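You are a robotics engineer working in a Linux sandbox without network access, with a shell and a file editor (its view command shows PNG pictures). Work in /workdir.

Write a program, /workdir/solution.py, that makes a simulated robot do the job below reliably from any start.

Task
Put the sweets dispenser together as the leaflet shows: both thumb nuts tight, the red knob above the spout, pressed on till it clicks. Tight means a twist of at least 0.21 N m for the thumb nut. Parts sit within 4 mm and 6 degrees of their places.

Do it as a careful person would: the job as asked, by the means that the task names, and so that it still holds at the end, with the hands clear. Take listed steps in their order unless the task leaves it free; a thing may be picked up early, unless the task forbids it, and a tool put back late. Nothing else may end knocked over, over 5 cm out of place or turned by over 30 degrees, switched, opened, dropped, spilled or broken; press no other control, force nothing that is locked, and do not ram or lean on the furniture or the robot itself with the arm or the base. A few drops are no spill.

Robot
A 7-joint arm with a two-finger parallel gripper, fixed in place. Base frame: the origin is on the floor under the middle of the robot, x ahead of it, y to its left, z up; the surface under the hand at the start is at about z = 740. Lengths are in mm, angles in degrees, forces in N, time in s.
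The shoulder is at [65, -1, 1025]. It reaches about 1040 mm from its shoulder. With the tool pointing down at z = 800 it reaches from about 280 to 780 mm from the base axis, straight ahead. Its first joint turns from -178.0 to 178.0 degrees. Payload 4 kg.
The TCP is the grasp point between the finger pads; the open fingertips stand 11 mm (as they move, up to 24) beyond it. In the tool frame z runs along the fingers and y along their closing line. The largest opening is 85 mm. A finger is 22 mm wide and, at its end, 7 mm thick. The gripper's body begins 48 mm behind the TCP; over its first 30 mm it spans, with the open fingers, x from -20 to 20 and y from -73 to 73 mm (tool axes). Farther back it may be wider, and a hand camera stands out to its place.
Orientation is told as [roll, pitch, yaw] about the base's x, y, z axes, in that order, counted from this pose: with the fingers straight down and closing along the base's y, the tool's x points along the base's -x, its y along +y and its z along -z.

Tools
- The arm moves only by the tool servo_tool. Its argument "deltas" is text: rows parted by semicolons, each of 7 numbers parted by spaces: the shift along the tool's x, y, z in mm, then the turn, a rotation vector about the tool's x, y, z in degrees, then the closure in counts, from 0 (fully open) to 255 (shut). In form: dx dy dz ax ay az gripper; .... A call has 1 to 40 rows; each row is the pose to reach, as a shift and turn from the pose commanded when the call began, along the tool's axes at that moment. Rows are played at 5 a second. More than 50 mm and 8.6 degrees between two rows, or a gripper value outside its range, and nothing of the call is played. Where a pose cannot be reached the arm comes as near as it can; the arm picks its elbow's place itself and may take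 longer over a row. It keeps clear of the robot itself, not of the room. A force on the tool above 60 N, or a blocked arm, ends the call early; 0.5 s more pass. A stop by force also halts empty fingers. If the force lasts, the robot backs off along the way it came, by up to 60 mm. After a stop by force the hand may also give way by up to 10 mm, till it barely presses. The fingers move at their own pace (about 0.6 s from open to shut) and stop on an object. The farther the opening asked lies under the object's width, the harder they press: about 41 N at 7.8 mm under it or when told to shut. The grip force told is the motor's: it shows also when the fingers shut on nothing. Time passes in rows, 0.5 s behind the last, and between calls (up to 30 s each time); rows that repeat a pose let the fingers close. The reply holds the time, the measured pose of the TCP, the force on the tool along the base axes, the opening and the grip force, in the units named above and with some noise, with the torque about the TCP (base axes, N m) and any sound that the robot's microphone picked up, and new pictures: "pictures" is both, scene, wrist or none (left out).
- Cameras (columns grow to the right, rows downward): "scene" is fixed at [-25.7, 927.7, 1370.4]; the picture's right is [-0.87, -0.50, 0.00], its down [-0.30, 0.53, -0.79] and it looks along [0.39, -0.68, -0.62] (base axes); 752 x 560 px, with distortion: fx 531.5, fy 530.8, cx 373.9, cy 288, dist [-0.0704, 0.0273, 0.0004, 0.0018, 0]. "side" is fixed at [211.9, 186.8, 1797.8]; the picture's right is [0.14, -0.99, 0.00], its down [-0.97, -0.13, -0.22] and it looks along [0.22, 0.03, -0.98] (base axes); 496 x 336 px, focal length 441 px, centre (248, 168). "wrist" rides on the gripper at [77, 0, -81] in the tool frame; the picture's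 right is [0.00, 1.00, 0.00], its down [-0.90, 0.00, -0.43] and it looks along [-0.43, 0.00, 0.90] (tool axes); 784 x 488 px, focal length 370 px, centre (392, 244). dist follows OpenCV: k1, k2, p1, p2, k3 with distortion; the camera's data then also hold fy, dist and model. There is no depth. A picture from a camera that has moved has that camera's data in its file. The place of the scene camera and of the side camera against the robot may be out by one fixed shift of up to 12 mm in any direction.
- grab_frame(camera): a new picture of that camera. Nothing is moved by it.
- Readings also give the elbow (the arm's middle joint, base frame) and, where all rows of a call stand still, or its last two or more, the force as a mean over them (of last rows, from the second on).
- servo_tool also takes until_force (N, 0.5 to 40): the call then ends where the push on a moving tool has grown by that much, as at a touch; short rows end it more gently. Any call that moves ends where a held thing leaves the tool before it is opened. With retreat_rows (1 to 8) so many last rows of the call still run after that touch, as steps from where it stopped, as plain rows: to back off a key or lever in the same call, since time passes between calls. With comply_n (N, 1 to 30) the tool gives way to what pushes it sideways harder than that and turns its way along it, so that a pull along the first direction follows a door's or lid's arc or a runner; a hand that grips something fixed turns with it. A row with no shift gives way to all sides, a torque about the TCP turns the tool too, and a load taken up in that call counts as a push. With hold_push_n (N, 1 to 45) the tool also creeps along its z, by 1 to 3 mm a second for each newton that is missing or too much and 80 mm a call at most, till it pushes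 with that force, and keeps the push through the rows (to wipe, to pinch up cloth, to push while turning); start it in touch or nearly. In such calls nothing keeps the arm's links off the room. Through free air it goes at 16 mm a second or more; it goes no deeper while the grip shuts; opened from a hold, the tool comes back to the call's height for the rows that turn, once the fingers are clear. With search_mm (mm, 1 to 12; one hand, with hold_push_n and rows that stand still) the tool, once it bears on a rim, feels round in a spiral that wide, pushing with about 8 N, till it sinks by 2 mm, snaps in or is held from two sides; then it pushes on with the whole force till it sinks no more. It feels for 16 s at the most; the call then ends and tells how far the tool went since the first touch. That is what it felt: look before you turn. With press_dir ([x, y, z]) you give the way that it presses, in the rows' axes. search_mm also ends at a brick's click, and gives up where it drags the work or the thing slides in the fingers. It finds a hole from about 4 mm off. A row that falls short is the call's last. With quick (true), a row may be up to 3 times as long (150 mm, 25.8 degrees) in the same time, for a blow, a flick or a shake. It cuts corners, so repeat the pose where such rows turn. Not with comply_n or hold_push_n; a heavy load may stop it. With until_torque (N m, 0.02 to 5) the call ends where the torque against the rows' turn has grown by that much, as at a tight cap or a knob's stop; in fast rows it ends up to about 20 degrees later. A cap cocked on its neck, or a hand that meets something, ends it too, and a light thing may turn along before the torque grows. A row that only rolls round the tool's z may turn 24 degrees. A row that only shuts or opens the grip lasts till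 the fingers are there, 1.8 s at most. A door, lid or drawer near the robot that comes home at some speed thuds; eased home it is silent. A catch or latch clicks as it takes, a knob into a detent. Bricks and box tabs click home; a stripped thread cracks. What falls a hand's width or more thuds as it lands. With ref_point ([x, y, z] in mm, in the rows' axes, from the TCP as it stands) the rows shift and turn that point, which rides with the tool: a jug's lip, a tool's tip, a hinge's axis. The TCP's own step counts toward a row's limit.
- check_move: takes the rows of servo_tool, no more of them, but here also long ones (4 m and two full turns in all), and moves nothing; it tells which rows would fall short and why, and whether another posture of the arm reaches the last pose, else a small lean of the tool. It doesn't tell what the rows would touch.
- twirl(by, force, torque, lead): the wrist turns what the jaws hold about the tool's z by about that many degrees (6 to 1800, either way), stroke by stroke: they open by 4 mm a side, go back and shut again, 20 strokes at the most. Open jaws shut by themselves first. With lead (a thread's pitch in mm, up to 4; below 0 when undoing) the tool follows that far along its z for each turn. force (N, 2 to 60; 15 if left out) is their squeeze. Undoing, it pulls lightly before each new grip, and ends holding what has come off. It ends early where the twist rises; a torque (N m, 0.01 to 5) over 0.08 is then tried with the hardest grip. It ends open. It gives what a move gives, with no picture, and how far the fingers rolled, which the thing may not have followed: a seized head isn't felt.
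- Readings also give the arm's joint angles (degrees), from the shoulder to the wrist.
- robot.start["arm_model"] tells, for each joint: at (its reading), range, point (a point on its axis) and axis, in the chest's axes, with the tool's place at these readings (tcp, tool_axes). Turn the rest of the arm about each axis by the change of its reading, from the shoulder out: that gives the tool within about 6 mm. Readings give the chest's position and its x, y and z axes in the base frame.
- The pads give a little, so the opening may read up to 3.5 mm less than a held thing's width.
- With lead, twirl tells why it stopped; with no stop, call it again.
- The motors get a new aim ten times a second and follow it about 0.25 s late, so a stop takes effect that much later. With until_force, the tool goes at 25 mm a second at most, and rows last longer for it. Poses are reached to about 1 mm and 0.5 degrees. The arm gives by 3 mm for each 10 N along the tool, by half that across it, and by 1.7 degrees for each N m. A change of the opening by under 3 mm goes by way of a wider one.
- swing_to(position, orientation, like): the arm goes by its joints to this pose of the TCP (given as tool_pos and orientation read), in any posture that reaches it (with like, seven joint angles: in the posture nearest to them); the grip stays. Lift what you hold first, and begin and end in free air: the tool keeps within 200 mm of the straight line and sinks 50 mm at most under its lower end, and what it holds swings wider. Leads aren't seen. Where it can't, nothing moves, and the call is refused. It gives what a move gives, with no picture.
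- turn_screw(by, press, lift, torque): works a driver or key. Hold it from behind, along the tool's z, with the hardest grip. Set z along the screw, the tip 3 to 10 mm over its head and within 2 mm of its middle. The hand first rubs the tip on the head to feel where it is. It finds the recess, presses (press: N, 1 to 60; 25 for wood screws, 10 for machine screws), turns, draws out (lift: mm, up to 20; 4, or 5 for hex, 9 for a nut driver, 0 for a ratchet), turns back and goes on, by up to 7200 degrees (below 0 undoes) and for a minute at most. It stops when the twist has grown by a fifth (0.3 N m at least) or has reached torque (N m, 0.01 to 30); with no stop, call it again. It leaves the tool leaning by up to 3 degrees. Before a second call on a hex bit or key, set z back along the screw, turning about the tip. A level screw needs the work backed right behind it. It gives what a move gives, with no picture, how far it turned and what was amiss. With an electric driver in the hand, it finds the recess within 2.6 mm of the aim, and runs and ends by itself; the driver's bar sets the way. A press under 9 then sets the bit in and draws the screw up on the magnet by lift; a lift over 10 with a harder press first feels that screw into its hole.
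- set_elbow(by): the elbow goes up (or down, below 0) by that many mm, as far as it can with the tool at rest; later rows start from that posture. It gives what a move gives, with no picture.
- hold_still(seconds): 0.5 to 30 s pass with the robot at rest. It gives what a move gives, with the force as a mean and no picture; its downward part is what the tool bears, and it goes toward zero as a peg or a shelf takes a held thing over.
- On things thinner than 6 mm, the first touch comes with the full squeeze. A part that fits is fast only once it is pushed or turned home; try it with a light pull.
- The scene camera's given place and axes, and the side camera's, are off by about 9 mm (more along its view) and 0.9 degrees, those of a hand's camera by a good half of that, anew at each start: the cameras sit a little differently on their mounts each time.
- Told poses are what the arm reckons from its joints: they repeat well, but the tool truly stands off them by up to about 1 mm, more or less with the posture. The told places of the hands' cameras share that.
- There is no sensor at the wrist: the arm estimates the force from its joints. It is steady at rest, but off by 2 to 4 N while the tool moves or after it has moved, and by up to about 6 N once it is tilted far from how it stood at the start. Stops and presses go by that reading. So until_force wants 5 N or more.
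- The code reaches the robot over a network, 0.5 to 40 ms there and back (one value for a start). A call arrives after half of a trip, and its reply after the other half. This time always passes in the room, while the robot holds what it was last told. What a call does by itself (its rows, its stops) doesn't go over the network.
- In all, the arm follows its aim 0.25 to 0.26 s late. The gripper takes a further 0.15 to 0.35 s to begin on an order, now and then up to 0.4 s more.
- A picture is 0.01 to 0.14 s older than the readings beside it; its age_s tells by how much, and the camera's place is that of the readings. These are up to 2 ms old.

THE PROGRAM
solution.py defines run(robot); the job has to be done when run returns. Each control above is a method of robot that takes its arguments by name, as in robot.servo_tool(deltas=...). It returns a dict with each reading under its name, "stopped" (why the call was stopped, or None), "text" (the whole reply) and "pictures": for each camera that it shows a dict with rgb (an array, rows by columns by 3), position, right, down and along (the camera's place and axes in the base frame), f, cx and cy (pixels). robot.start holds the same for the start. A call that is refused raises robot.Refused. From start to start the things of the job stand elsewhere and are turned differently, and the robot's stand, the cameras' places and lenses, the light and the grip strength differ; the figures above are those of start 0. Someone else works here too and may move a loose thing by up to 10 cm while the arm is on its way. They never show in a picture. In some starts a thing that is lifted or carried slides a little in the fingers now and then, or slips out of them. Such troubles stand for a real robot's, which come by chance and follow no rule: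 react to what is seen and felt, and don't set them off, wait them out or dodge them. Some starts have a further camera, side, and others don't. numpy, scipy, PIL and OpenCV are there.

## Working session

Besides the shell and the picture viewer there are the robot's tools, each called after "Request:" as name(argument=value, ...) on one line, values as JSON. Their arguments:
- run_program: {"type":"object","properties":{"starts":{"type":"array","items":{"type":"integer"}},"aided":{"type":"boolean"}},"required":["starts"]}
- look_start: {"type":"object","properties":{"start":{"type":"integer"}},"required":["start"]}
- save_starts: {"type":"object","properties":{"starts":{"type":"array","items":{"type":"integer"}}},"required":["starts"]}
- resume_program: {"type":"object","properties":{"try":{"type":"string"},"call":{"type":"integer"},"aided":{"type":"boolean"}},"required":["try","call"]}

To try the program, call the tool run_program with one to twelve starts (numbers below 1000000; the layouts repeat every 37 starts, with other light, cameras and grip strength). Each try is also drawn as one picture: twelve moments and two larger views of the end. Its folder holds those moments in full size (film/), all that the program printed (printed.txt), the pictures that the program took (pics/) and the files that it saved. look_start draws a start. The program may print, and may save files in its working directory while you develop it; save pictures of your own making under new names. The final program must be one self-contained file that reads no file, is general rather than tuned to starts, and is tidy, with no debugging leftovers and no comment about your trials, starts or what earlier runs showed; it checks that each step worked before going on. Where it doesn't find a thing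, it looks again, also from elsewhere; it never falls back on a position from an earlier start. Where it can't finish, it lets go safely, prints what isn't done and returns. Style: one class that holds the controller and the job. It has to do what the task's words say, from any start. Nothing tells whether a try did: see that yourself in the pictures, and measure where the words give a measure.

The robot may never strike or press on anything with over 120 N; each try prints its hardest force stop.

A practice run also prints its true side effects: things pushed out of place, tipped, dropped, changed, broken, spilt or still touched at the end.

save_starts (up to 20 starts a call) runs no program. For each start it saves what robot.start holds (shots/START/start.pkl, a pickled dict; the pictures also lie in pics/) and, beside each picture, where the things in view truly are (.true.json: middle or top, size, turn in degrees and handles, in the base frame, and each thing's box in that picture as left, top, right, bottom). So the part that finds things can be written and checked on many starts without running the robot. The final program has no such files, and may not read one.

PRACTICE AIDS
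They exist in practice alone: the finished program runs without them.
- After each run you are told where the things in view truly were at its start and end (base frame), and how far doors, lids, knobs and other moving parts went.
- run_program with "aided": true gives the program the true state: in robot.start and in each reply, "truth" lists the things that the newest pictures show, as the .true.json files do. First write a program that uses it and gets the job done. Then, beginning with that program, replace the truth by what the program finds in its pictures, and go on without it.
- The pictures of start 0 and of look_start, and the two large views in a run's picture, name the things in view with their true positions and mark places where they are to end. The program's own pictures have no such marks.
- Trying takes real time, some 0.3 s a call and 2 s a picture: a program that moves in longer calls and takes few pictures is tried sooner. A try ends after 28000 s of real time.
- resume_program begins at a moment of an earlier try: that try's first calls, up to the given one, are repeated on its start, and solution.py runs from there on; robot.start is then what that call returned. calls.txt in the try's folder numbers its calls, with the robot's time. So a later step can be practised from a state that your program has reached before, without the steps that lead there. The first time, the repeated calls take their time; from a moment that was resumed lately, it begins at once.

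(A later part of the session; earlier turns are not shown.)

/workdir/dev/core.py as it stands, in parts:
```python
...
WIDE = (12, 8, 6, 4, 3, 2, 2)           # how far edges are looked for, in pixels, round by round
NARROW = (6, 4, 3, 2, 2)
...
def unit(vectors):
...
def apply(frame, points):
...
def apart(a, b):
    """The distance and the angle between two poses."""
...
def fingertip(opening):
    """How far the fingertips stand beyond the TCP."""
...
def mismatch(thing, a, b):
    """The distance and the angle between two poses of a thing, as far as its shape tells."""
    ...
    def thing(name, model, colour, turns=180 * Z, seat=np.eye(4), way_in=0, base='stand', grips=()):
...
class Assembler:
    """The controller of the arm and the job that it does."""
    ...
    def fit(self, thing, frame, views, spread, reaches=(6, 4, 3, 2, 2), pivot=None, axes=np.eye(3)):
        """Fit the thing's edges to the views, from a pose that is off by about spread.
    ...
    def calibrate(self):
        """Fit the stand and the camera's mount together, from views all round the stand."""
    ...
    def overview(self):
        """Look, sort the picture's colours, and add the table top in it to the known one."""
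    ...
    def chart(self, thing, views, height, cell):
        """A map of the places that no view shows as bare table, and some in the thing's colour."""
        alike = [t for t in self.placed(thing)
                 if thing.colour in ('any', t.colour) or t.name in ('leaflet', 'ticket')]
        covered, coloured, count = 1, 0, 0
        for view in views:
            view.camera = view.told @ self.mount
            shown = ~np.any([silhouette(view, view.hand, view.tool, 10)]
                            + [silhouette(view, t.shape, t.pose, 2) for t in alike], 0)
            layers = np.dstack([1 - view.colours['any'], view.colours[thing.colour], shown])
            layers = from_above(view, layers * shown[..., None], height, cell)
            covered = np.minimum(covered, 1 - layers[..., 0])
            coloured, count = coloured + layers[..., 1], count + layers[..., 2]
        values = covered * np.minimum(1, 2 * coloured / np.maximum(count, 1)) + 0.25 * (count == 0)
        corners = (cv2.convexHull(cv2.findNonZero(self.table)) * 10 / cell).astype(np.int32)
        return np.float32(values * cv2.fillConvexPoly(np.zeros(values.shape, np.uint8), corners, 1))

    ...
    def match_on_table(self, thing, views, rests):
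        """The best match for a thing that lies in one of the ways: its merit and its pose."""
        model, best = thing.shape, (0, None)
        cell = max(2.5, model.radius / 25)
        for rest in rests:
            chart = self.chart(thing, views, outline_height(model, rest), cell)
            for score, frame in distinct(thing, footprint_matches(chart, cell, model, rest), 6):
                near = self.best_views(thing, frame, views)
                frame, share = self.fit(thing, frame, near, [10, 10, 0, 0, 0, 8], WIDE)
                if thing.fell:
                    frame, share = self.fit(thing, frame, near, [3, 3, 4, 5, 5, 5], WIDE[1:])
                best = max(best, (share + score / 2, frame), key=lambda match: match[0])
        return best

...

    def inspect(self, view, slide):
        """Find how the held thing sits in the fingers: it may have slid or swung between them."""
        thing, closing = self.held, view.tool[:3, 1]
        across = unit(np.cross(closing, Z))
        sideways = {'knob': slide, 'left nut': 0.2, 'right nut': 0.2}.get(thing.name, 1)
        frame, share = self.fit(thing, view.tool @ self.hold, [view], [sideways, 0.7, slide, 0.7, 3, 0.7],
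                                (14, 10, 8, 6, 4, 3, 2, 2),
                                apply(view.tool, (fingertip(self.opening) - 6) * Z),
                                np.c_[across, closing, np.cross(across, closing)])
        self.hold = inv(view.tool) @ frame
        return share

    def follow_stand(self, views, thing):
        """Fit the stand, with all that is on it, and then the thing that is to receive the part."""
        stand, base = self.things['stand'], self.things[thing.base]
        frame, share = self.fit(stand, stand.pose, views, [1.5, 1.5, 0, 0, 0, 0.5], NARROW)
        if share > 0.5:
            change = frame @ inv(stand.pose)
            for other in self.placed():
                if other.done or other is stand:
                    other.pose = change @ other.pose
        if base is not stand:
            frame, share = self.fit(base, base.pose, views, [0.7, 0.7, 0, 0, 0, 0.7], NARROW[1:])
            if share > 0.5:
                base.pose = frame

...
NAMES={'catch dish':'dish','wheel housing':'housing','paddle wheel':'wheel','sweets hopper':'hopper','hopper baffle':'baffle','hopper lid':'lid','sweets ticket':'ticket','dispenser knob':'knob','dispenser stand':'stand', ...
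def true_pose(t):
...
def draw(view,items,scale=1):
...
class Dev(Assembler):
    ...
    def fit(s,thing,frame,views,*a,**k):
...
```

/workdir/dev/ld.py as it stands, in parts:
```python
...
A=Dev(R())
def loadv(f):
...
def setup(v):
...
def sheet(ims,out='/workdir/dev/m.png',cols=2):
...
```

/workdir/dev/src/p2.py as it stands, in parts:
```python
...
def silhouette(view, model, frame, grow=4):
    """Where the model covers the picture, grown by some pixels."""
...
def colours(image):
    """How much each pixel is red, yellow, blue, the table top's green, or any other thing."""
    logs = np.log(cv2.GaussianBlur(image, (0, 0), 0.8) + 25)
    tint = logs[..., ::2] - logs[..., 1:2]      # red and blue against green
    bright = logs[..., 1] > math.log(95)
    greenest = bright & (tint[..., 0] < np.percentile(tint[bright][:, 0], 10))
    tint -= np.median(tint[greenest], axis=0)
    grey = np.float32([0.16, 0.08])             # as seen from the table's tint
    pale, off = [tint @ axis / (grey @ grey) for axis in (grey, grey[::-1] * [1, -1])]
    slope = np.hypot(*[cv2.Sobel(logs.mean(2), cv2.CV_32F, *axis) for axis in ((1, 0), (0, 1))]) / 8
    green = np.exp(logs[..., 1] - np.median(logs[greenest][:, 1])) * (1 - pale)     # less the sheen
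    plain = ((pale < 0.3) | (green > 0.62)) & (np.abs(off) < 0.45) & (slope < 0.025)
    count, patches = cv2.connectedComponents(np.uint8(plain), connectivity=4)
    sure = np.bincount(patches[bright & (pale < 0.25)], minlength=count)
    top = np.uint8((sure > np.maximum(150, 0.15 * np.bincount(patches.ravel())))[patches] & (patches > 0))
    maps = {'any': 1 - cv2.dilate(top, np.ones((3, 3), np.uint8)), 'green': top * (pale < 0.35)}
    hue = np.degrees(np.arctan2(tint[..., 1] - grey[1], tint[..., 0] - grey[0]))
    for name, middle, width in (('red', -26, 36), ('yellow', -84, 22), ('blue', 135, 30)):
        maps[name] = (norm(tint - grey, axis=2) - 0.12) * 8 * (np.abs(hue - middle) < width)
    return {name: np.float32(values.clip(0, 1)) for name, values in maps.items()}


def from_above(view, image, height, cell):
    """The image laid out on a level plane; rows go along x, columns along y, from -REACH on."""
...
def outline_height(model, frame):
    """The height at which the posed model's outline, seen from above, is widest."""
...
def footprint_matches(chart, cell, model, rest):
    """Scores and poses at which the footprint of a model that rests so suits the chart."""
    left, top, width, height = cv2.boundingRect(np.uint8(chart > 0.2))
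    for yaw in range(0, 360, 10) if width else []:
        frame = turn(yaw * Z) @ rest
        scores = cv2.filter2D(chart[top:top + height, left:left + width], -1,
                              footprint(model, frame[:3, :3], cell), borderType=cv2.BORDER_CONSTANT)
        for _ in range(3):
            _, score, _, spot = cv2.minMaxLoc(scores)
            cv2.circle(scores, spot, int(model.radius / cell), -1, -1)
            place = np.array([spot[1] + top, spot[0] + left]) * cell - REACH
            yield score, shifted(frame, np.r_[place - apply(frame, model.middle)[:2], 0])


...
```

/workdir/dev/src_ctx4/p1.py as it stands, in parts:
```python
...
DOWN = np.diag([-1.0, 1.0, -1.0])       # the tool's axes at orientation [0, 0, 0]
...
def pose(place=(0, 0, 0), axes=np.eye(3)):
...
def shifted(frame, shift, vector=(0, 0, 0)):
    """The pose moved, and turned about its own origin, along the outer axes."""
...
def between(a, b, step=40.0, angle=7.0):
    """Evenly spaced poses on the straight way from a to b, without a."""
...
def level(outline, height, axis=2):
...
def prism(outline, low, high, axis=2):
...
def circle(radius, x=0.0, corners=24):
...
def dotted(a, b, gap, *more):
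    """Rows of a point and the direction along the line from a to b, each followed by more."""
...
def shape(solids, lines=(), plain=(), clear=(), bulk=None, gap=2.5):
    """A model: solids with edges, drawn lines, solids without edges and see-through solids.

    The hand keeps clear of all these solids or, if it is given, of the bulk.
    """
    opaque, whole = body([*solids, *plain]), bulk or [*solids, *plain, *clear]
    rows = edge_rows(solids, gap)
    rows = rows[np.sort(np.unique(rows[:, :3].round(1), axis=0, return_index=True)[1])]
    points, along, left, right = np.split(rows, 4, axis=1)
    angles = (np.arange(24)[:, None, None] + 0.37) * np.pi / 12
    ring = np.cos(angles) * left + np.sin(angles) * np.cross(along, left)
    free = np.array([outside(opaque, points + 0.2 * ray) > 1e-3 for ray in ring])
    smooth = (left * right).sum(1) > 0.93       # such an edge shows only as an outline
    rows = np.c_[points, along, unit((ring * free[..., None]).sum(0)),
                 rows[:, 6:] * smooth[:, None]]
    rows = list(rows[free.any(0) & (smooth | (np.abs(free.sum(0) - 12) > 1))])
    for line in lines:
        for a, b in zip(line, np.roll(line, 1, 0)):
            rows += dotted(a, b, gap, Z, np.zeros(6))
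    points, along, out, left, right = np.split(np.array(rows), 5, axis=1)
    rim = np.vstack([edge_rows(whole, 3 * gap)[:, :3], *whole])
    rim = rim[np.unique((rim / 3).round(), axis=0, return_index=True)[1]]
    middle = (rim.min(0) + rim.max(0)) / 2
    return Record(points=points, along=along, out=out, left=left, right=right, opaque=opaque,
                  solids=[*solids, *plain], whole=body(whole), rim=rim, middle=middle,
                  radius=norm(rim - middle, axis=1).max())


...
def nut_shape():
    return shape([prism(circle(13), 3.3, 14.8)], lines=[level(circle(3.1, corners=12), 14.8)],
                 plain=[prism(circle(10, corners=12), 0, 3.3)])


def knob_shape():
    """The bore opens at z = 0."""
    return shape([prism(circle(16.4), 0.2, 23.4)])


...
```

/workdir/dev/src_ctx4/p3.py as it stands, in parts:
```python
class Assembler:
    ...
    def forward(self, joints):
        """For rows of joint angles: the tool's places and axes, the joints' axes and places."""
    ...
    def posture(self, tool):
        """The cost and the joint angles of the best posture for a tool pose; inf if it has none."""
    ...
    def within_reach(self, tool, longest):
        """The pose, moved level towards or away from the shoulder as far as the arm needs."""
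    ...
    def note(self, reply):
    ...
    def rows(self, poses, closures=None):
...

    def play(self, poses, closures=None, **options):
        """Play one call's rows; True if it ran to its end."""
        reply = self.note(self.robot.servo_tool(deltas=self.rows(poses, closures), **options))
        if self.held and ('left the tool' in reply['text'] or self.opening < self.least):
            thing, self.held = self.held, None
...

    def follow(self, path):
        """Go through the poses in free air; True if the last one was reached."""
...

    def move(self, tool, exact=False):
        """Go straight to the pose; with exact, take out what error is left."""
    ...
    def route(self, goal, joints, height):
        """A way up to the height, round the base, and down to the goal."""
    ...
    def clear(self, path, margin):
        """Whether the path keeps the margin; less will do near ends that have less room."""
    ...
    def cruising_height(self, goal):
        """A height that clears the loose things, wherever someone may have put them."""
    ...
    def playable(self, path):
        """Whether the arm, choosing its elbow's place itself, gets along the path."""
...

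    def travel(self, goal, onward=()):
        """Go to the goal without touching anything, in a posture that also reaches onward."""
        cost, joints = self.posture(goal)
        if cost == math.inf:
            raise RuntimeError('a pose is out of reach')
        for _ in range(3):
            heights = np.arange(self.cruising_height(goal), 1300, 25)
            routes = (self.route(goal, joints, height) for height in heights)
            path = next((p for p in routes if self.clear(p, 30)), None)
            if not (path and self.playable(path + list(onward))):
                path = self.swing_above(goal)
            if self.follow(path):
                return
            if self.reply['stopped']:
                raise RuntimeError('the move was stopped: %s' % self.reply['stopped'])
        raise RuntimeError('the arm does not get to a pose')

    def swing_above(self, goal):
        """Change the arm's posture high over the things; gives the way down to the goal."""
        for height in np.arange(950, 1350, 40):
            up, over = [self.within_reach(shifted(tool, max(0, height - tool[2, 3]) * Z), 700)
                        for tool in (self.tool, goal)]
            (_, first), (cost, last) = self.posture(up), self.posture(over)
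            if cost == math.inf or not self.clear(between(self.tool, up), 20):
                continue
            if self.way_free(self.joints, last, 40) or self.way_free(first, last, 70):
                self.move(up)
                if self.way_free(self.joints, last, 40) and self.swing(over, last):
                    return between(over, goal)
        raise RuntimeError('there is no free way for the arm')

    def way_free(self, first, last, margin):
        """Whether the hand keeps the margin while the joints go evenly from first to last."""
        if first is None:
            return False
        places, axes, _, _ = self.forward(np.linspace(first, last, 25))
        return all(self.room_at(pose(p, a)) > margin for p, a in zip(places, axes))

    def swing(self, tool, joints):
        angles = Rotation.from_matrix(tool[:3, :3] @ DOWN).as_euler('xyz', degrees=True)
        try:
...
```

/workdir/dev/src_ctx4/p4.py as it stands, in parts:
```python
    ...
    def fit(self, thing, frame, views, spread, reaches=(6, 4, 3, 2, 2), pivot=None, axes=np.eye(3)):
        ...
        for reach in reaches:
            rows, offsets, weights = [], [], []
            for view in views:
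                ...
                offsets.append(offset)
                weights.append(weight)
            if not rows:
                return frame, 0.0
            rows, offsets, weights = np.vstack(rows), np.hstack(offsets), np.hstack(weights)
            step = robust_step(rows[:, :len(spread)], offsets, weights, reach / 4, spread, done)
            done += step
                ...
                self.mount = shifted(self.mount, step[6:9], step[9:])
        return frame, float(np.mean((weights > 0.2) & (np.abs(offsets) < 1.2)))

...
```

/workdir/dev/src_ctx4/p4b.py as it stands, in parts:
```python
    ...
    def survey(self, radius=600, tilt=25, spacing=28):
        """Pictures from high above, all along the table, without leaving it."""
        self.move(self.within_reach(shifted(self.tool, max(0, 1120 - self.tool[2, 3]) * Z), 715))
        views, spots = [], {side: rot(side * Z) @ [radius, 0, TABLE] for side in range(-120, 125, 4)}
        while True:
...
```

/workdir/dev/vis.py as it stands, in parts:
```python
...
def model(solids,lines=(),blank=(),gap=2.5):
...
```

View /workdir/dev/m.png

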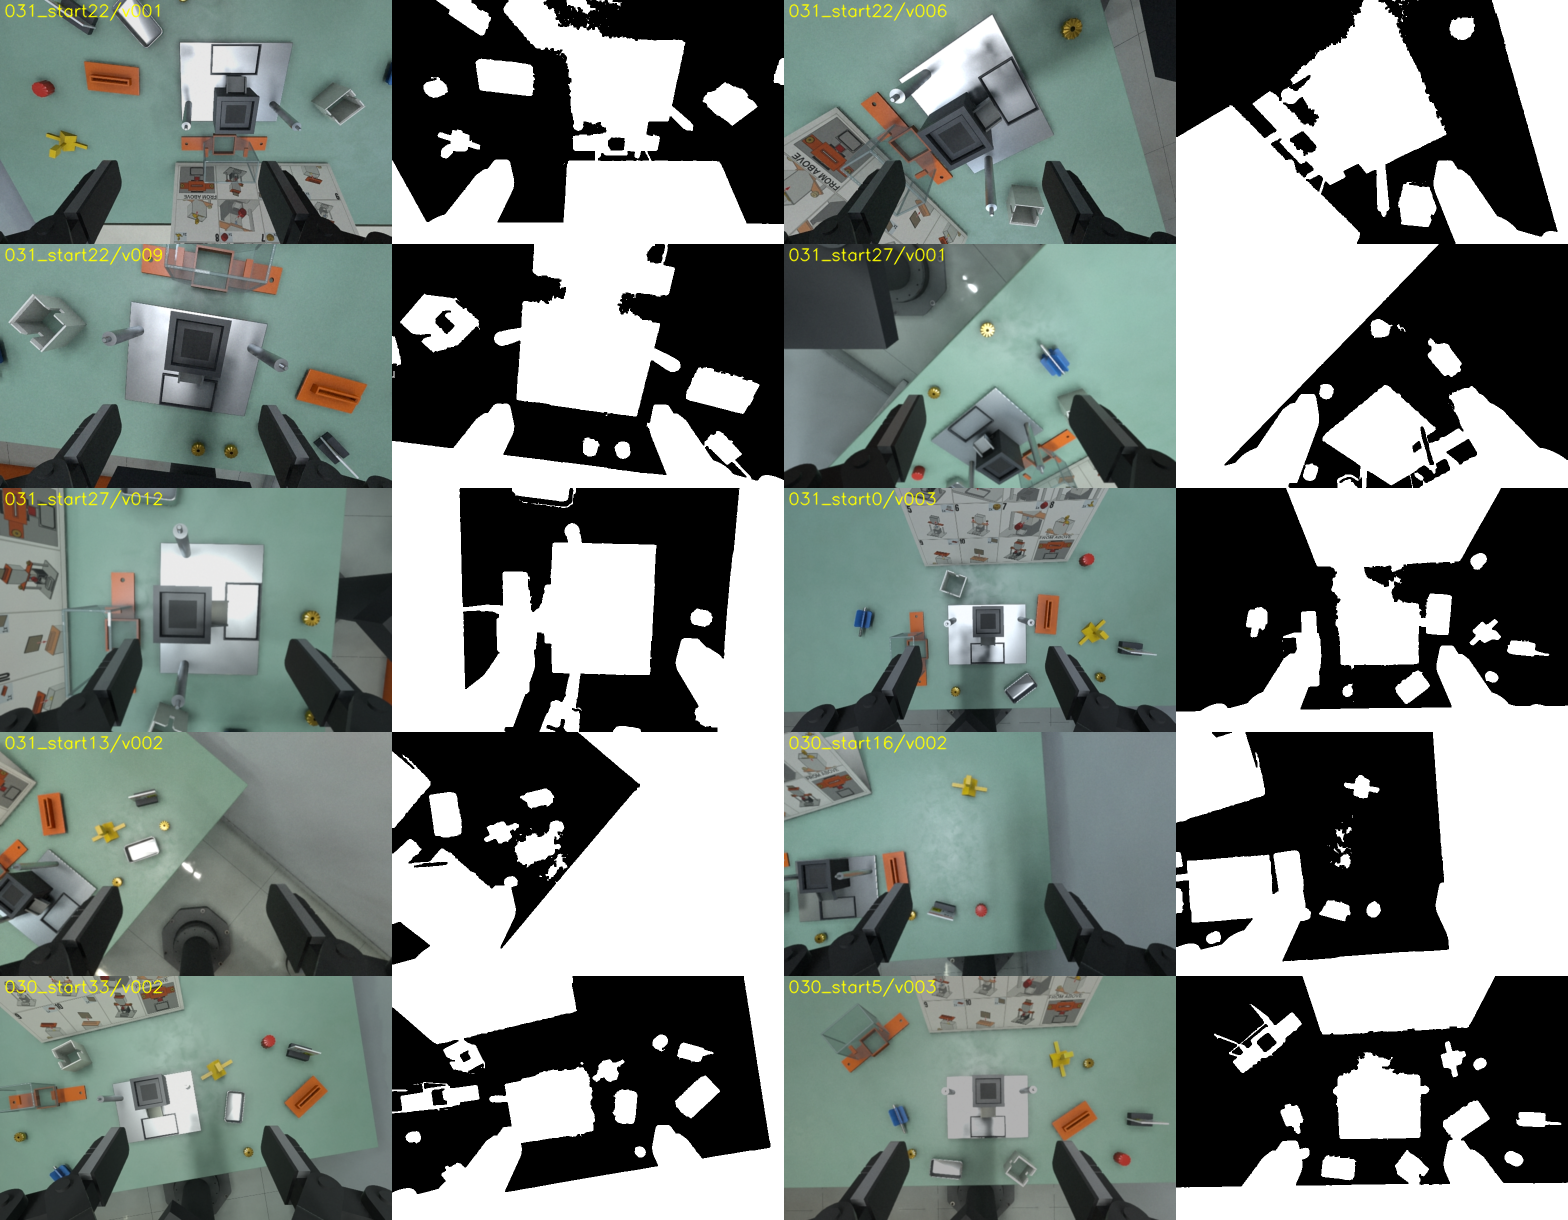

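```bash
cd /workdir/dev; cp src_ctx4/p2.py src/p2.py; python3 - <<'E'
p='src/p2.py'; s=open(p).read()
old=s[s.index("    maps = {'any'"):s.index("    hue = np.degrees")]
new='''    green = np.exp(logs[..., 1] - np.median(logs[greenest][:, 1])) * (1 - pale)     # less the sheen
    doubt = (pale > 0.3) & (green < 0.62)       # a shadow, or a white wall that the table tints
    maps = {'any': np.maximum(1 - cv2.dilate(top, np.ones((3, 3), np.uint8)), 0.6 * doubt),
            'green': top * (pale < 0.35)}
'''
s=s.replace(old,new); open(p,'w').write(s)
p='src/p4b.py'; s=open(p).read()
old=s[s.index("        covered, coloured, count = 1, 0, 0"):s.index("        corners = (cv2.convexHull")]
new='''        sums = 0
        for view in views:
            view.camera = view.told @ self.mount
            shown = ~np.any([silhouette(view, view.hand, view.tool, 10)]
                            + [silhouette(view, t.shape, t.pose, 2) for t in alike], 0)
            layers = np.dstack([view.colours['any'], view.colours[thing.colour], shown])
            sums = sums + from_above(view, layers * shown[..., None], height, cell)
        covered, coloured = np.moveaxis(sums[..., :2] / np.maximum(sums[..., 2:], 1), 2, 0)
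        values = covered ** 2 * np.minimum(1, 2 * coloured) + 0.25 * (sums[..., 2] == 0)
'''
s=s.replace(old,new)
s=s.replace("footprint_matches(chart, cell, model, rest), 6)","footprint_matches(chart, cell, model, rest), 8)")
s=s.replace('"""A map of the places that no view shows as bare table, and some in the thing\'s colour."""','"""A map of the places that the views show as covered, some in the thing\'s colour."""')
open(p,'w').write(s)
E
python3 build.py; cat > t7.py <<'E'
from ld import *
import core
A.quiet=True
res=[]
_fit=Assembler.fit
for run in sys.argv[1:]:
    F=sorted(glob.glob(f'/workdir/runs/{run}/v*.pkl')); V=[]
    for f in F:
        v=loadv(f)
        if V and (v.poses['hopper'] is not None): break
        V.append(v)
    for t in A.things.values(): t.pose=None
    A.table*=0; A.mount=np.eye(4); A.held=None
    for v in V: A.look=lambda: v; A.overview()
    high=[v for v in V if v.poses['stand'] is None]
    T=[true_pose(t) for v in V for t in v.truth]; t0=time.process_time(); out=[]
    for k,n in enumerate(('leaflet','stand','leaflet','hopper','lid','baffle','wheel','knob','left nut','right nut','dish','rest','housing')):
        th=A.things[n]; m,f=A.match_on_table(th,high if k<2 else V,[th.usual]); th.pose=f
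        def err(f): return min([mismatch(th,f,P) for k,P in T if k in n],default=(-1,-1))
        e=err(f) if f is not None else (99,99)
        if m<1.05 or e[0]>4 or (e[1]>3 and len(th.turns)<12): out.append('%s %.2f e%.0f/%.0f'%(n,m,*e))
        if n=='stand':
            th.pose,sh=A.fit(th,th.pose,V,[8,8,1.5,.1,.1,3,6,6,10,.7,.7,.7],(12,8,6,4,3,3,2,2))
    print(run,len(V),'; '.join(out),'cpu %.0f'%(time.process_time()-t0),flush=True)
E
export OMP_NUM_THREADS=1; (python3 t7.py 031_start{0,13,22,27} 030_start{2,5,10,11} > o1.txt 2>&1 &  python3 t7.py 030_start{13,16,20,22,27,33,34,35} > o2.txt 2>&1; wait); cat o1.txt o2.txt
```

```text
031_start0 11 leaflet 0.97 e8/2; stand 0.81 e3/2; leaflet 0.76 e16/6 cpu 19
031_start13 12 leaflet 1.04 e13/0; stand 0.96 e6/1; leaflet 1.03 e3/0; rest 0.93 e2/0 cpu 16
031_start22 12 leaflet 0.83 e8/0; stand 1.03 e1/1 cpu 17
031_start27 17 leaflet 1.07 e19/0; stand 0.82 e11/2; leaflet 0.80 e21/5; hopper 0.70 e2/1; lid 1.19 e6/1; baffle 1.34 e5/0; wheel 0.77 e8/1; knob 0.73 e5/11; left nut 0.90 e7/7; right nut 0.74 e1/11; dish 0.73 e465/84; rest 0.99 e6/1; housing 0.85 e8/1 cpu 20
030_start2 5 stand 1.04 e2/0 cpu 15
030_start5 4 leaflet 0.93 e-1/-1; stand 0.81 e5/1 cpu 13
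030_start10 3 leaflet 0.62 e-1/-1; stand 0.68 e-1/-1; leaflet 0.51 e-1/-1; hopper 0.58 e549/19; lid 0.99 e6/1; baffle 0.93 e8/1; wheel 0.00 e99/99; knob 0.84 e8/11; left nut 0.95 e7/4; right nut 0.62 e91/5; dish 1.00 e2/1; rest 0.62 e20/74; housing 0.63 e157/67 cpu 9
030_start11 4  cpu 13
030_start13 4 leaflet 1.02 e-1/-1; stand 0.99 e6/1; rest 1.00 e2/0 cpu 14
030_start16 4 leaflet 0.86 e-1/-1; stand 1.05 e5/0; leaflet 1.02 e-1/-1 cpu 13
030_start20 4 leaflet 1.06 e16/0; stand 1.01 e9/0; leaflet 1.12 e6/0; housing 1.04 e2/0 cpu 14
030_start22 5 leaflet 1.08 e7/0; stand 1.02 e1/1 cpu 14
030_start27 4 leaflet 0.94 e-1/-1; stand 0.83 e11/1; hopper 1.03 e14/1; lid 1.28 e16/2; baffle 1.04 e11/1; wheel 0.81 e11/0; knob 0.84 e12/14; left nut 0.99 e8/10; right nut 0.69 e8/14; dish 1.13 e13/1; rest 1.00 e14/1; housing 1.05 e12/1 cpu 15
030_start33 5 stand 0.96 e6/0 cpu 14
030_start34 5 leaflet 0.99 e-1/-1; rest 0.92 e1/1 cpu 14
030_start35 4 stand 0.83 e2/1; leaflet 1.04 e-1/-1; rest 0.99 e1/0 cpu 13
```

```bash
cd /workdir/dev; cat > t13.py <<'E'
from ld import *
ims=[]
for run in ('030_start10','031_start0'):
    V=[loadv(f) for f in sorted(glob.glob(f'/workdir/runs/{run}/v*.pkl'))[:4]]
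    for t in A.things.values(): t.pose=None
    A.table*=0; A.mount=np.eye(4); A.held=None; A.quiet=True
    for v in V: A.look=lambda: v; A.overview()
    th=A.things['leaflet']; m,f=A.match_on_table(th,V,[th.usual]); th.pose=f
    st=A.things['stand']; m,g=A.match_on_table(st,V,[st.usual]); 
    for v in V[-3:]: ims.append(cv2.resize(draw(v,[(th.shape,f,[]),(st.shape,g,[])]),None,fx=.6,fy=.6,interpolation=cv2.INTER_AREA))
    print(outline_height(th.shape,th.usual))
    ch=A.chart(th,V,outline_height(th.shape,th.usual),8); ims.append(np.uint8(np.dstack([ch]*3).clip(0,1)*255)[32:,32:])
sheet(ims,cols=4)
E
OMP_NUM_THREADS=1 python3 t13.py
```

```text
742.0
742.0
```

View /workdir/dev/m.png

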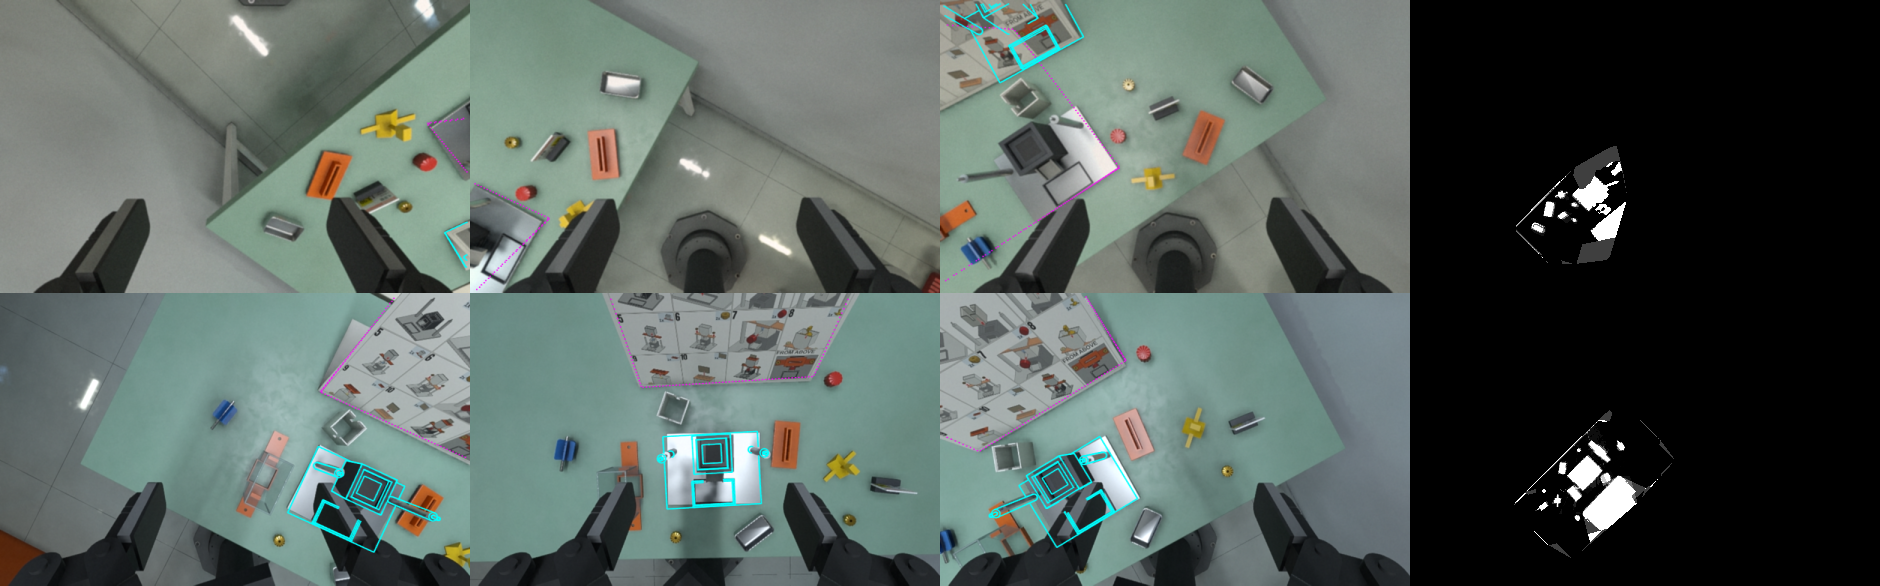

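```bash
cd /workdir/dev; python3 - <<'E'
p='src/p2.py'; s=open(p).read()
s=s.replace("    for yaw in range(0, 360, 10) if width else []:","    for yaw in range(0, 360, 10 if model.radius < 100 else 3) if width else []:")
open(p,'w').write(s)
s=open('t7.py').read()
s=s.replace("""            th.pose,sh=A.fit(th,th.pose,V,[8,8,1.5,.1,.1,3,6,6,10,.7,.7,.7],(12,8,6,4,3,3,2,2))""","""            low=[v for v in V if v.tool[2,3]<1050 and v is not V[0]]
            if len(low)>3:
                A.look_at=lambda *a: [low.pop()] if low else []; Assembler.calibrate(A)
            else:
                for it in range(3): th.pose,sh=A.fit(th,th.pose,V,[8,8,1.5,.1,.1,3,6,6,10,.7,.7,.7],(16,12,8,6,4,3,3,2,2))""")
open('t7.py','w').write(s)
E
python3 build.py; export OMP_NUM_THREADS=1; (python3 t7.py 031_start{0,13,22,27} 030_start{2,5,11} > o1.txt 2>&1 &  python3 t7.py 030_start{13,16,20,22,27,33,34,35} > o2.txt 2>&1; wait); cat o1.txt o2.txt
```

```text
031_start0 11 leaflet 0.95 e4/2; stand 0.92 e0/0; leaflet 0.92 e3/2 cpu 18
031_start13 12 leaflet 1.09 e13/0; stand 0.98 e6/1; rest 0.93 e2/0 cpu 18
031_start22 12 leaflet 0.83 e8/0; stand 1.03 e1/1; leaflet 1.05 e3/0 cpu 18
031_start27 17 leaflet 0.99 e20/1; stand 0.82 e12/0; leaflet 1.12 e6/0 cpu 18
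030_start2 5 stand 1.05 e2/0 cpu 14
030_start5 4 leaflet 0.95 e-1/-1; stand 0.91 e5/1; housing 1.03 e3/0 cpu 13
030_start11 4  cpu 13
030_start13 4 stand 0.99 e6/1; rest 0.95 e2/0 cpu 13
030_start16 4 leaflet 0.86 e-1/-1; stand 1.05 e5/0; leaflet 1.00 e-1/-1 cpu 13
030_start20 4 leaflet 1.06 e14/0; stand 1.04 e9/0; leaflet 1.08 e6/0; right nut 1.16 e5/6; housing 0.96 e2/0 cpu 15
030_start22 5 leaflet 1.08 e7/0; stand 1.02 e1/1 cpu 14
030_start27 4 leaflet 0.78 e-1/-1; stand 0.81 e12/1; leaflet 0.72 e-1/-1; rest 1.01 e2/0 cpu 14
030_start33 5 leaflet 1.02 e-1/-1; stand 0.97 e6/0 cpu 14
030_start34 5 leaflet 1.03 e-1/-1; leaflet 1.02 e-1/-1; lid 1.01 e2/1; baffle 1.01 e3/1; rest 0.87 e2/1; housing 0.98 e1/0 cpu 15
030_start35 4 stand 0.83 e2/1; leaflet 1.03 e-1/-1; rest 0.99 e1/0; housing 1.04 e1/1 cpu 14
```

```bash
cd /workdir/dev; python3 - <<'E'
def sub(p,old,new,cnt=1):
    s=open(p).read(); assert s.count(old)>=1,(p,old); open(p,'w').write(s.replace(old,new))
def cut(p,a,b,new):
    s=open(p).read(); i=s.index(a); j=s.index(b,i) if b else len(s); open(p,'w').write(s[:i]+new+s[j:])
# ---- swings
cut('src/p3.py','    def travel(self, goal',None,'''    def travel(self, goal, onward=()):
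        """Go to the goal without touching anything, in a posture that also reaches onward."""
        cost, joints = self.posture(goal)
        if cost == math.inf:
            raise RuntimeError('a pose is out of reach')
        for _ in range(4):
            heights = np.arange(self.cruising_height(goal), 1300, 25)
            routes = (self.route(goal, joints, height) for height in heights)
            path = next((p for p in routes if self.clear(p, 30)), None)
            if not (path and self.playable(path + list(onward))):
                path = self.swing_over(goal, heights[heights > 900][::2])
            if not path:
                self.rise(self.tool[2, 3] + 80)
            elif self.follow(path):
                return
            elif self.reply['stopped']:
                raise RuntimeError('the move was stopped: %s' % self.reply['stopped'])
        raise RuntimeError('there is no free way for the arm')

    def rise(self, height):
        self.move(self.within_reach(shifted(self.tool, max(0, height - self.tool[2, 3]) * Z), 720))

    def joint_way(self, corners, step):
        """Joint angles, and the tool's poses at them, along straight lines through the corners."""
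        joints = np.vstack([np.linspace(a, b, 1 + math.ceil(np.abs(b - a).max() / step))[1:]
                            for a, b in zip(corners, corners[1:])])
        return joints, [pose(*frame) for frame in zip(*self.forward(joints)[:2])]

    def swing_over(self, goal, heights):
        """Change the arm's posture while it is raised at the shoulder; gives the way on to the goal."""
        for height, above in product(heights, (120, 40, 200, 0)):
            over = self.within_reach(shifted(goal, above * Z), 725)
            last = self.posture(over)[1]
            if last is None:
                continue
            raised = np.array([self.joints, last])
            places, _, hinges, points = self.forward(raised)
            rates = np.radians(np.cross(hinges[:, 1], places - points[:, 1])[:, 2])
            raised[:, 1] += np.clip(np.maximum(height - places[:, 2], 0) / rates, -45, 45)
            corners = [self.joints, *raised, last]
            if self.clear(self.joint_way(corners, 5)[1] + between(over, goal), 40):
                if all(self.swing(*step) for step in zip(*self.joint_way(corners, 60))):
                    return between(self.tool, goal)
                break
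        return None

    def swing(self, joints, tool):
        angles = Rotation.from_matrix(tool[:3, :3] @ DOWN).as_euler('xyz', degrees=True)
        try:
            reply = self.robot.swing_to(position=tool[:3, 3].tolist(), orientation=angles.tolist(),
                                        like=joints.tolist())
        except self.robot.Refused:
            return False
        return self.check(reply)

''')
cut('src/p3.py','    def play(self','    def follow(self','''    def check(self, reply):
        """Note a move's reply, and see that what was held is still there; True if it ran to its end."""
        self.note(reply)
        if self.held and ('left the tool' in reply['text'] or self.opening < self.least):
            thing, self.held = self.held, None
            thing.pose, thing.fell = self.tool @ self.hold, True
            raise RuntimeError('the %s slipped out of the fingers' % thing.name)
        return not reply['stopped'] and 'out of reach' not in reply['text']

    def play(self, poses, closures=None, **options):
        return self.check(self.robot.servo_tool(deltas=self.rows(poses, closures), **options))

''')
sub('src/p4b.py',"        self.move(self.within_reach(shifted(self.tool, max(0, 1120 - self.tool[2, 3]) * Z), 715))\n","        self.rise(1120)\n")
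sub('src/p6.py',"        self.move(self.within_reach(shifted(self.tool, max(0, 1120 - self.tool[2, 3]) * Z), 715))\n","        self.rise(1120)\n")
# ---- models
sub('src/p1.py','''    return shape([prism(circle(13), 3.3, 14.8)], lines=[level(circle(3.1, corners=12), 14.8)],
                 plain=[prism(circle(10, corners=12), 0, 3.3)])''','''    return shape([prism(circle(13), 3.3, 14.8), prism(circle(10), 0, 3.3)],
                 lines=[level(circle(3.1, corners=12), z) for z in (0, 14.8)])''')
sub('src/p1.py','''    return shape([prism(circle(16.4), 0.2, 23.4)])''','''    return shape([prism(circle(16.4), 0.2, 23.4)], lines=[level(circle(4.2), 0.2)])''')
sub('src/p1.py',"            rows += dotted(a, b, gap, Z, np.zeros(6))","            rows += dotted(a, b, gap, Z if a[2] > 1 else -Z, np.zeros(6))")
# ---- fit
sub('src/p4.py',"                weights.append(weight)\n","                weights.append(weight)\n                trust += [min(1, 40 / len(index))] * len(index)     # a view's errors go together\n")
sub('src/p4.py',"rows, offsets, weights = [], [], []","rows, offsets, weights, trust = [], [], [], []")
sub('src/p4.py',"offsets, weights, reach / 4, spread, done)","offsets, weights * trust, reach / 4, spread, done)")
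sub('src/p4.py',"float(np.mean((weights > 0.2) & (np.abs(offsets) < 1.2)))","np.sum((weights > 0.2) & (np.abs(offsets) < 1.2)) / (len(offsets) + 6)")
E
grep -n "def fit" -A3 src/p4.py; ls ../runs/031_start13/*.pkl | sed 's/.*\///' | grep -v 'over\|follow' | tr '\n' ' '
```

```text
23:    def fit(self, thing, frame, views, spread, reaches=(6, 4, 3, 2, 2), pivot=None, axes=np.eye(3)):
24-        """Fit the thing's edges to the views, from a pose that is off by about spread.
25-
26-        spread holds shifts and turns about the pivot, along the axes; six more values let the
mark_baffle498.pkl mark_dish38.pkl mark_hopper151.pkl mark_housing78.pkl mark_knob314.pkl mark_knob381.pkl mark_knob411.pkl mark_knob449.pkl mark_left_nut188.pkl mark_lid537.pkl mark_right_nut250.pkl mark_ticket1009.pkl mark_ticket575.pkl mark_ticket641.pkl mark_ticket687.pkl mark_ticket733.pkl mark_ticket779.pkl mark_ticket825.pkl mark_ticket871.pkl mark_ticket917.pkl mark_ticket963.pkl mark_wheel113.pkl v015_place_again_dish.pkl v016_place_again_dish.pkl v017_place_again_dish.pkl v018_inspect_dish.pkl v019_inspect_dish.pkl v022_confirm_dish.pkl v025_place_again_housing.pkl v026_place_again_housing.pkl v027_place_again_housing.pkl v028_inspect_housing.pkl v029_inspect_housing.pkl v032_confirm_housing.pkl v035_place_again_wheel.pkl v036_place_again_wheel.pkl v037_place_again_wheel.pkl v038_inspect_wheel.pkl v039_inspect_wheel.pkl v044_confirm_wheel.pkl v047_place_again_hopper.pkl v048_place_again_hopper.pkl v049_place_again_hopper.pkl v050_inspect_hopper.pkl v051_inspect_hopper.pkl v054_confirm_hopper.pkl v057_place_again_left_nut.pkl v058_place_again_left_nut.pkl v059_place_again_left_nut.pkl v060_inspect_left_nut.pkl v061_inspect_left_nut.pkl v064_confirm_left_nut.pkl v067_place_again_right_nut.pkl v068_place_again_right_nut.pkl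 v069_place_again_right_nut.pkl v070_inspect_right_nut.pkl v071_inspect_right_nut.pkl v074_confirm_right_nut.pkl v077_place_again_knob.pkl v078_place_again_knob.pkl v079_place_again_knob.pkl v080_inspect_knob.pkl v081_inspect_knob.pkl v084_inspect_knob.pkl v087_inspect_knob.pkl v090_inspect_knob.pkl v096_place_again_knob.pkl v097_place_again_knob.pkl v098_place_again_knob.pkl v102_place_again_knob.pkl v103_place_again_knob.pkl v104_place_again_knob.pkl v108_place_again_knob.pkl v109_place_again_knob.pkl v110_place_again_knob.pkl v111_inspect_knob.pkl v112_inspect_knob.pkl v117_confirm_knob.pkl v120_place_again_baffle.pkl v121_place_again_baffle.pkl v122_place_again_baffle.pkl v123_inspect_baffle.pkl v124_inspect_baffle.pkl v129_confirm_baffle.pkl v132_place_again_lid.pkl v133_place_again_lid.pkl v134_place_again_lid.pkl v135_inspect_lid.pkl v136_inspect_lid.pkl v141_confirm_lid.pkl v144_place_again_ticket.pkl v145_place_again_ticket.pkl v146_place_again_ticket.pkl v147_inspect_ticket.pkl v148_inspect_ticket.pkl v151_inspect_ticket.pkl v154_inspect_ticket.pkl v157_inspect_ticket.pkl 
```

```bash
cd /workdir/dev; cat > ed.py <<'E'
def sub(p,old,new):
    p='/workdir/dev/src/%s.py'%p if '.' not in p else p
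    s=open(p).read(); assert s.count(old)>=1,(p,old); open(p,'w').write(s.replace(old,new))
def cut(p,a,b,new):
    p='/workdir/dev/src/%s.py'%p if '.' not in p else p
    s=open(p).read(); i=s.index(a); j=s.index(b,i) if b else len(s); open(p,'w').write(s[:i]+new+s[j:])
E
python3 - <<'E'
from ed import *
cut('p5','    def inspect(self','    def follow_stand','''    def inspect(self, view):
        """Find how the held thing sits in the fingers: it may have slid down or swung between them."""
        thing, closing = self.held, view.tool[:3, 1]
        across = unit(np.cross(closing, Z))
        axes = np.c_[across, closing, np.cross(across, closing)]
        pivot, best = apply(view.tool, (fingertip(self.opening) - 6) * Z), (0, self.hold)
        guesses = [(drop, 1, NARROW) for drop in (0, 2.5, 5, 7.5)] + [(2, 4, WIDE)]
        for drop, freedom, reaches in guesses:
            frame, share = self.fit(thing, shifted(view.tool @ self.hold, -drop * axes[:, 2]), [view],
                                    [0.3 * freedom, 0.4, freedom, 0.5, 0.7 * freedom, 0.5],
                                    reaches, pivot, axes)
            best = max(best, (share - 0.04 * (drop > 0) - 0.01 * freedom, inv(view.tool) @ frame),
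                       key=lambda guess: guess[0])
        self.hold = best[1]

''')
E
python3 build.py; cat > t14.py <<'E'
from ld import *
A.quiet=True
for run in sys.argv[1:]:
  last=None
  for f in sorted(glob.glob(f'/workdir/runs/{run}/v*.pkl')):
    if 'inspect' not in f and 'place_again' not in f: continue
    v=loadv(f); setup(v); th=A.things[v.name]
    T=[t for t in v.truth or [] if NAMES[t['name']] in v.name]
    def err(fr):
        c=apply(fr,th.shape.middle); t=min(T,key=lambda t:norm(c-t['centre'])); return (c-t['centre']).round(1)
    if not T: continue
    if 'place' in f: hold=inv(v.tool)@v.frame; e0=err(v.frame); continue
    A.hold=hold; S=[]
    def fit(*a,**k): r=Assembler.fit(A,*a,**k); S.append(round(float(r[1]),2)); return r
    A.fit=fit; A.inspect(v); new=v.tool@A.hold
    print(v.file[:-4].replace('inspect_',''),'pick',e0,'asheld',err(v.tool@hold),'new',err(new),'old',err(v.frame),S,'rot %.1f'%apart(new,v.tool@hold)[1]); hold=A.hold
E
OMP_NUM_THREADS=1 python3 t14.py 031_start13 031_start0 | sed 's/  */ /g'
```

```text
v018_dish pick [ 0.8 -0.1 -0.4] asheld [ 0.4 0.1 -0.2] new [ 0.6 0.1 -0.7] old [ 0.6 -0.4 -1.6] [0.62, 0.66, 0.6, 0.52, 0.68] rot 0.2
v019_dish pick [ 0.8 -0.1 -0.4] asheld [ 0.8 0.6 -1.1] new [ 0.7 0.7 -3.2] old [ 0.3 -0.9 -0.6] [0.64, 0.72, 0.64, 0.48, 0.76] rot 1.1
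v028_housing pick [ 0.1 -1.4 -0.5] asheld [ 0.1 -1.6 0.1] new [ 0.1 -1.6 0.2] old [ 0.2 -1.6 0.2] [0.76, 0.44, 0.34, 0.43, 0.76] rot 0.4
v029_housing pick [ 0.1 -1.4 -0.5] asheld [-0.2 -0.8 -0.6] new [-0.1 -0.8 -0.6] old [-0. -0.8 -0.6] [0.75, 0.67, 0.36, 0.37, 0.75] rot 0.2
v038_wheel pick [ 0.2 -0.1 -0. ] asheld [ 0.3 -0.9 -0.1] new [ 0.4 -0.9 -0. ] old [ 0.5 -0.9 0.1] [0.83, 0.79, 0.41, 0.34, 0.83] rot 0.1
v039_wheel pick [ 0.2 -0.1 -0. ] asheld [ 0.5 -0.6 -0.1] new [ 0.6 -0.5 -0. ] old [ 0.7 -0.5 0.1] [0.81, 0.78, 0.37, 0.28, 0.8] rot 0.1
v050_hopper pick [ 0.4 -0.9 0.3] asheld [ 0.8 -0.9 -0. ] new [ 0.6 -1. -0.5] old [ 0.5 -0.9 -0.8] [0.75, 0.74, 0.5, 0.31, 0.75] rot 0.1
v051_hopper pick [ 0.4 -0.9 0.3] asheld [ 0.9 -1.3 -0.3] new [ 0.7 -1.3 -0.4] old [ 0.6 -1.2 -0.5] [0.75, 0.72, 0.39, 0.31, 0.75] rot 0.1
v060_left_nut pick [-0.1 -0.6 -0.6] asheld [-0. -1.1 -0.8] new [ 0. -1. -0.8] old [-0. -0.6 -0.8] [0.58, 0.53, 0.22, 0.25, 0.5] rot 0.3
v061_left_nut pick [-0.1 -0.6 -0.6] asheld [ 0.3 -1.2 0. ] new [ 0.3 -1.2 0.1] old [ 0.2 -0.9 0.1] [0.67, 0.59, 0.28, 0.28, 0.64] rot 0.2
v070_right_nut pick [-0.3 -1. -0.6] asheld [ 0.8 -1.2 0.2] new [ 0.4 -1.1 -0.5] old [ 0.9 -1.2 0. ] [0.59, 0.59, 0.33, 0.33, 0.69] rot 0.8
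v071_right_nut pick [-0.3 -1. -0.6] asheld [ 0.2 -1.2 -1. ] new [ 0.1 -1.2 -0.9] old [ 0.6 -1.3 -0.4] [0.67, 0.66, 0.27, 0.28, 0.67] rot 0.1
v080_knob pick [-0.2 -0.4 -0.2] asheld [-0.1 -1.6 0.1] new [-0.1 -1.7 0.6] old [-0.2 -2.3 2.8] [0.65, 0.57, 0.41, 0.41, 0.68] rot 0.0
v081_knob pick [-0.2 -0.4 -0.2] asheld [ 0.1 -1.7 -0. ] new [ 0.2 -1.9 0.9] old [ 0. -2.4 3.2] [0.81, 0.67, 0.48, 0.43, 0.8] rot 0.2
v084_knob pick [-0.2 -0.4 -0.2] asheld [-0.5 -1.1 1.7] new [-0.5 -1.1 1.9] old [-0.5 -1.7 4.5] [0.76, 0.65, 0.52, 0.41, 0.78] rot 0.1
v087_knob pick [-0.2 -0.4 -0.2] asheld [-0.3 -1.4 1.6] new [-0.2 -1.4 1.8] old [-0.3 -2. 4.3] [0.82, 0.76, 0.54, 0.47, 0.82] rot 0.0
v090_knob pick [-0.2 -0.4 -0.2] asheld [-0.4 -1.1 2. ] new [-0.4 -1.1 2. ] old [-0.4 -1.7 5. ] [0.79, 0.7, 0.61, 0.46, 0.79] rot 0.1
v111_knob pick [ 1.1 0.6 -1.2] asheld [ 0.7 0.2 -0.9] new [ 0.6 0.2 -0.6] old [ 0.1 -0.2 -0.2] [0.58, 0.2, 0.16, 0.14, 0.63] rot 0.1
v112_knob pick [ 1.1 0.6 -1.2] asheld [ 0.8 -0.1 -0.9] new [ 0.7 -0.2 -1. ] old [-0.2 -1. -0.4] [0.56, 0.4, 0.18, 0.16, 0.52] rot 0.1
v123_baffle pick [ 0.3 -1. -0.2] asheld [ 0.4 -0.5 -0.6] new [ 0.3 -0.6 -1. ] old [ 0.2 -0.7 -1.4] [0.78, 0.78, 0.29, 0.22, 0.78] rot 0.2
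v124_baffle pick [ 0.3 -1. -0.2] asheld [ 0.6 -1.1 -0.9] new [ 0.6 -1.1 -1.2] old [ 0.5 -1.2 -1.3] [0.79, 0.77, 0.25, 0.21, 0.78] rot 0.1
v135_lid pick [ 0.3 -1.7 -0.1] asheld [-0.3 -1. 0.1] new [-0.2 -1. -0.4] old [-0.2 -1. -0.4] [0.69, 0.67, 0.58, 0.47, 0.69] rot 0.3
v136_lid pick [ 0.3 -1.7 -0.1] asheld [ 0.1 -1.1 -1.2] new [ 0.1 -1.1 -1.2] old [ 0.1 -1.1 -1.2] [0.68, 0.65, 0.53, 0.44, 0.68] rot 0.1
v147_ticket pick [-0.1 -3.5 -0.2] asheld [ 2. -2.7 -0.4] new [ 1.9 -2.8 -0.2] old [ 1.8 -2.7 2.1] [0.88, 0.89, 0.8, 0.74, 0.88] rot 0.3
v148_ticket pick [-0.1 -3.5 -0.2] asheld [ 2.4 -2.7 -0.5] new [ 2.4 -2.7 -0.3] old [ 2.5 -2.8 1.9] [0.91, 0.87, 0.83, 0.78, 0.91] rot 0.1
v151_ticket pick [-0.1 -3.5 -0.2] asheld [ 2.2 -3.5 0.4] new [ 2.1 -3.5 0.5] old [ 2.2 -3.6 2.6] [0.88, 0.89, 0.8, 0.75, 0.86] rot 0.1
v154_ticket pick [-0.1 -3.5 -0.2] asheld [ 2.4 -3.5 0.2] new [ 2.4 -3.5 0.4] old [ 2.5 -3.7 2.4] [0.88, 0.89, 0.84, 0.77, 0.88] rot 0.1
v157_ticket pick [-0.1 -3.5 -0.2] asheld [ 2.6 -2.7 0.2] new [ 2.5 -2.7 0.3] old [ 2.7 -2.9 2.2] [0.88, 0.86, 0.77, 0.72, 0.86] rot 0.1
v017_dish pick [-2.9 -1.2 -0.4] asheld [-0.7 -1.8 4.5] new [-1. -1.8 1.3] old [-2.3 -0.7 1.6] [0.59, 0.74, 0.69, 0.62, 0.73] rot 0.3
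v018_dish pick [-2.9 -1.2 -0.4] asheld [-0.8 -2.4 1.5] new [-1.6 -1.5 1.1] old [-1.8 -1.4 1.4] [0.75, 0.62, 0.58, 0.52, 0.83] rot 1.7
v027_housing pick [-1. -1.4 -0.5] asheld [-1.8 -1.7 0.3] new [-1.6 -1.4 1.2] old [-1.4 -1.2 1.4] [0.81, 0.45, 0.43, 0.34, 0.79] rot 0.2
v028_housing pick [-1. -1.4 -0.5] asheld [-1.6 -1. 0.6] new [-1.5 -0.8 0.8] old [-1.4 -0.7 0.9] [0.82, 0.81, 0.45, 0.37, 0.82] rot 0.1
v043_wheel pick [-0.5 -2.8 -0.3] asheld [-0.6 -1.3 0.1] new [-0.5 -1.1 0.4] old [-0.3 -0.8 0.9] [0.88, 0.84, 0.47, 0.34, 0.87] rot 0.3
v044_wheel pick [-0.5 -2.8 -0.3] asheld [-0.9 -0.7 0.8] new [-0.8 -0.6 1. ] old [-0.6 -0.3 1.5] [0.88, 0.83, 0.44, 0.37, 0.88] rot 0.2
v055_hopper pick [-0.9 -2.1 -0.7] asheld [-0.8 -1.3 6.6] new [-1.1 -1. 0.5] old [-0.5 -1.6 0.7] [0.29, 0.69, 0.84, 0.83, 0.89] rot 0.4
v056_hopper pick [-0.9 -2.1 -0.7] asheld [-1.9 -0.7 0.5] new [-1.9 -0.8 0.4] old [-1.9 -0.8 0.4] [0.89, 0.82, 0.59, 0.39, 0.88] rot 0.1
v065_left_nut pick [-2.8 -0.6 0.4] asheld [-0.2 -1.5 -0.2] new [-0.2 -1.2 -0.3] old [-0.1 -1.7 -0.4] [0.62, 0.59, 0.2, 0.12, 0.66] rot 0.1
v066_left_nut pick [-2.8 -0.6 0.4] asheld [-0.5 -0.8 -0.5] new [-0.5 -0.8 -0.6] old [-0.5 -1.3 -0.7] [0.62, 0.56, 0.22, 0.19, 0.61] rot 0.1
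v068_left_nut pick [-2.8 -0.6 0.4] asheld [-0.2 -0.6 -1. ] new [-0.2 -0.6 -0.9] old [-0.2 -0.6 -0.9] [0.72, 0.72, 0.22, 0.27, 0.73] rot 0.1
v077_right_nut pick [-1.6 -2.2 -0.6] asheld [-2.7 -0.2 0.1] new [-2.7 -0.1 0.2] old [-2.7 -0.1 0.2] [0.7, 0.69, 0.28, 0.32, 0.72] rot 0.1
v078_right_nut pick [-1.6 -2.2 -0.6] asheld [-2.1 -0.5 0. ] new [-2.1 -0.6 0.1] old [-2.2 -0.5 0.1] [0.66, 0.64, 0.27, 0.31, 0.66] rot 0.1
```

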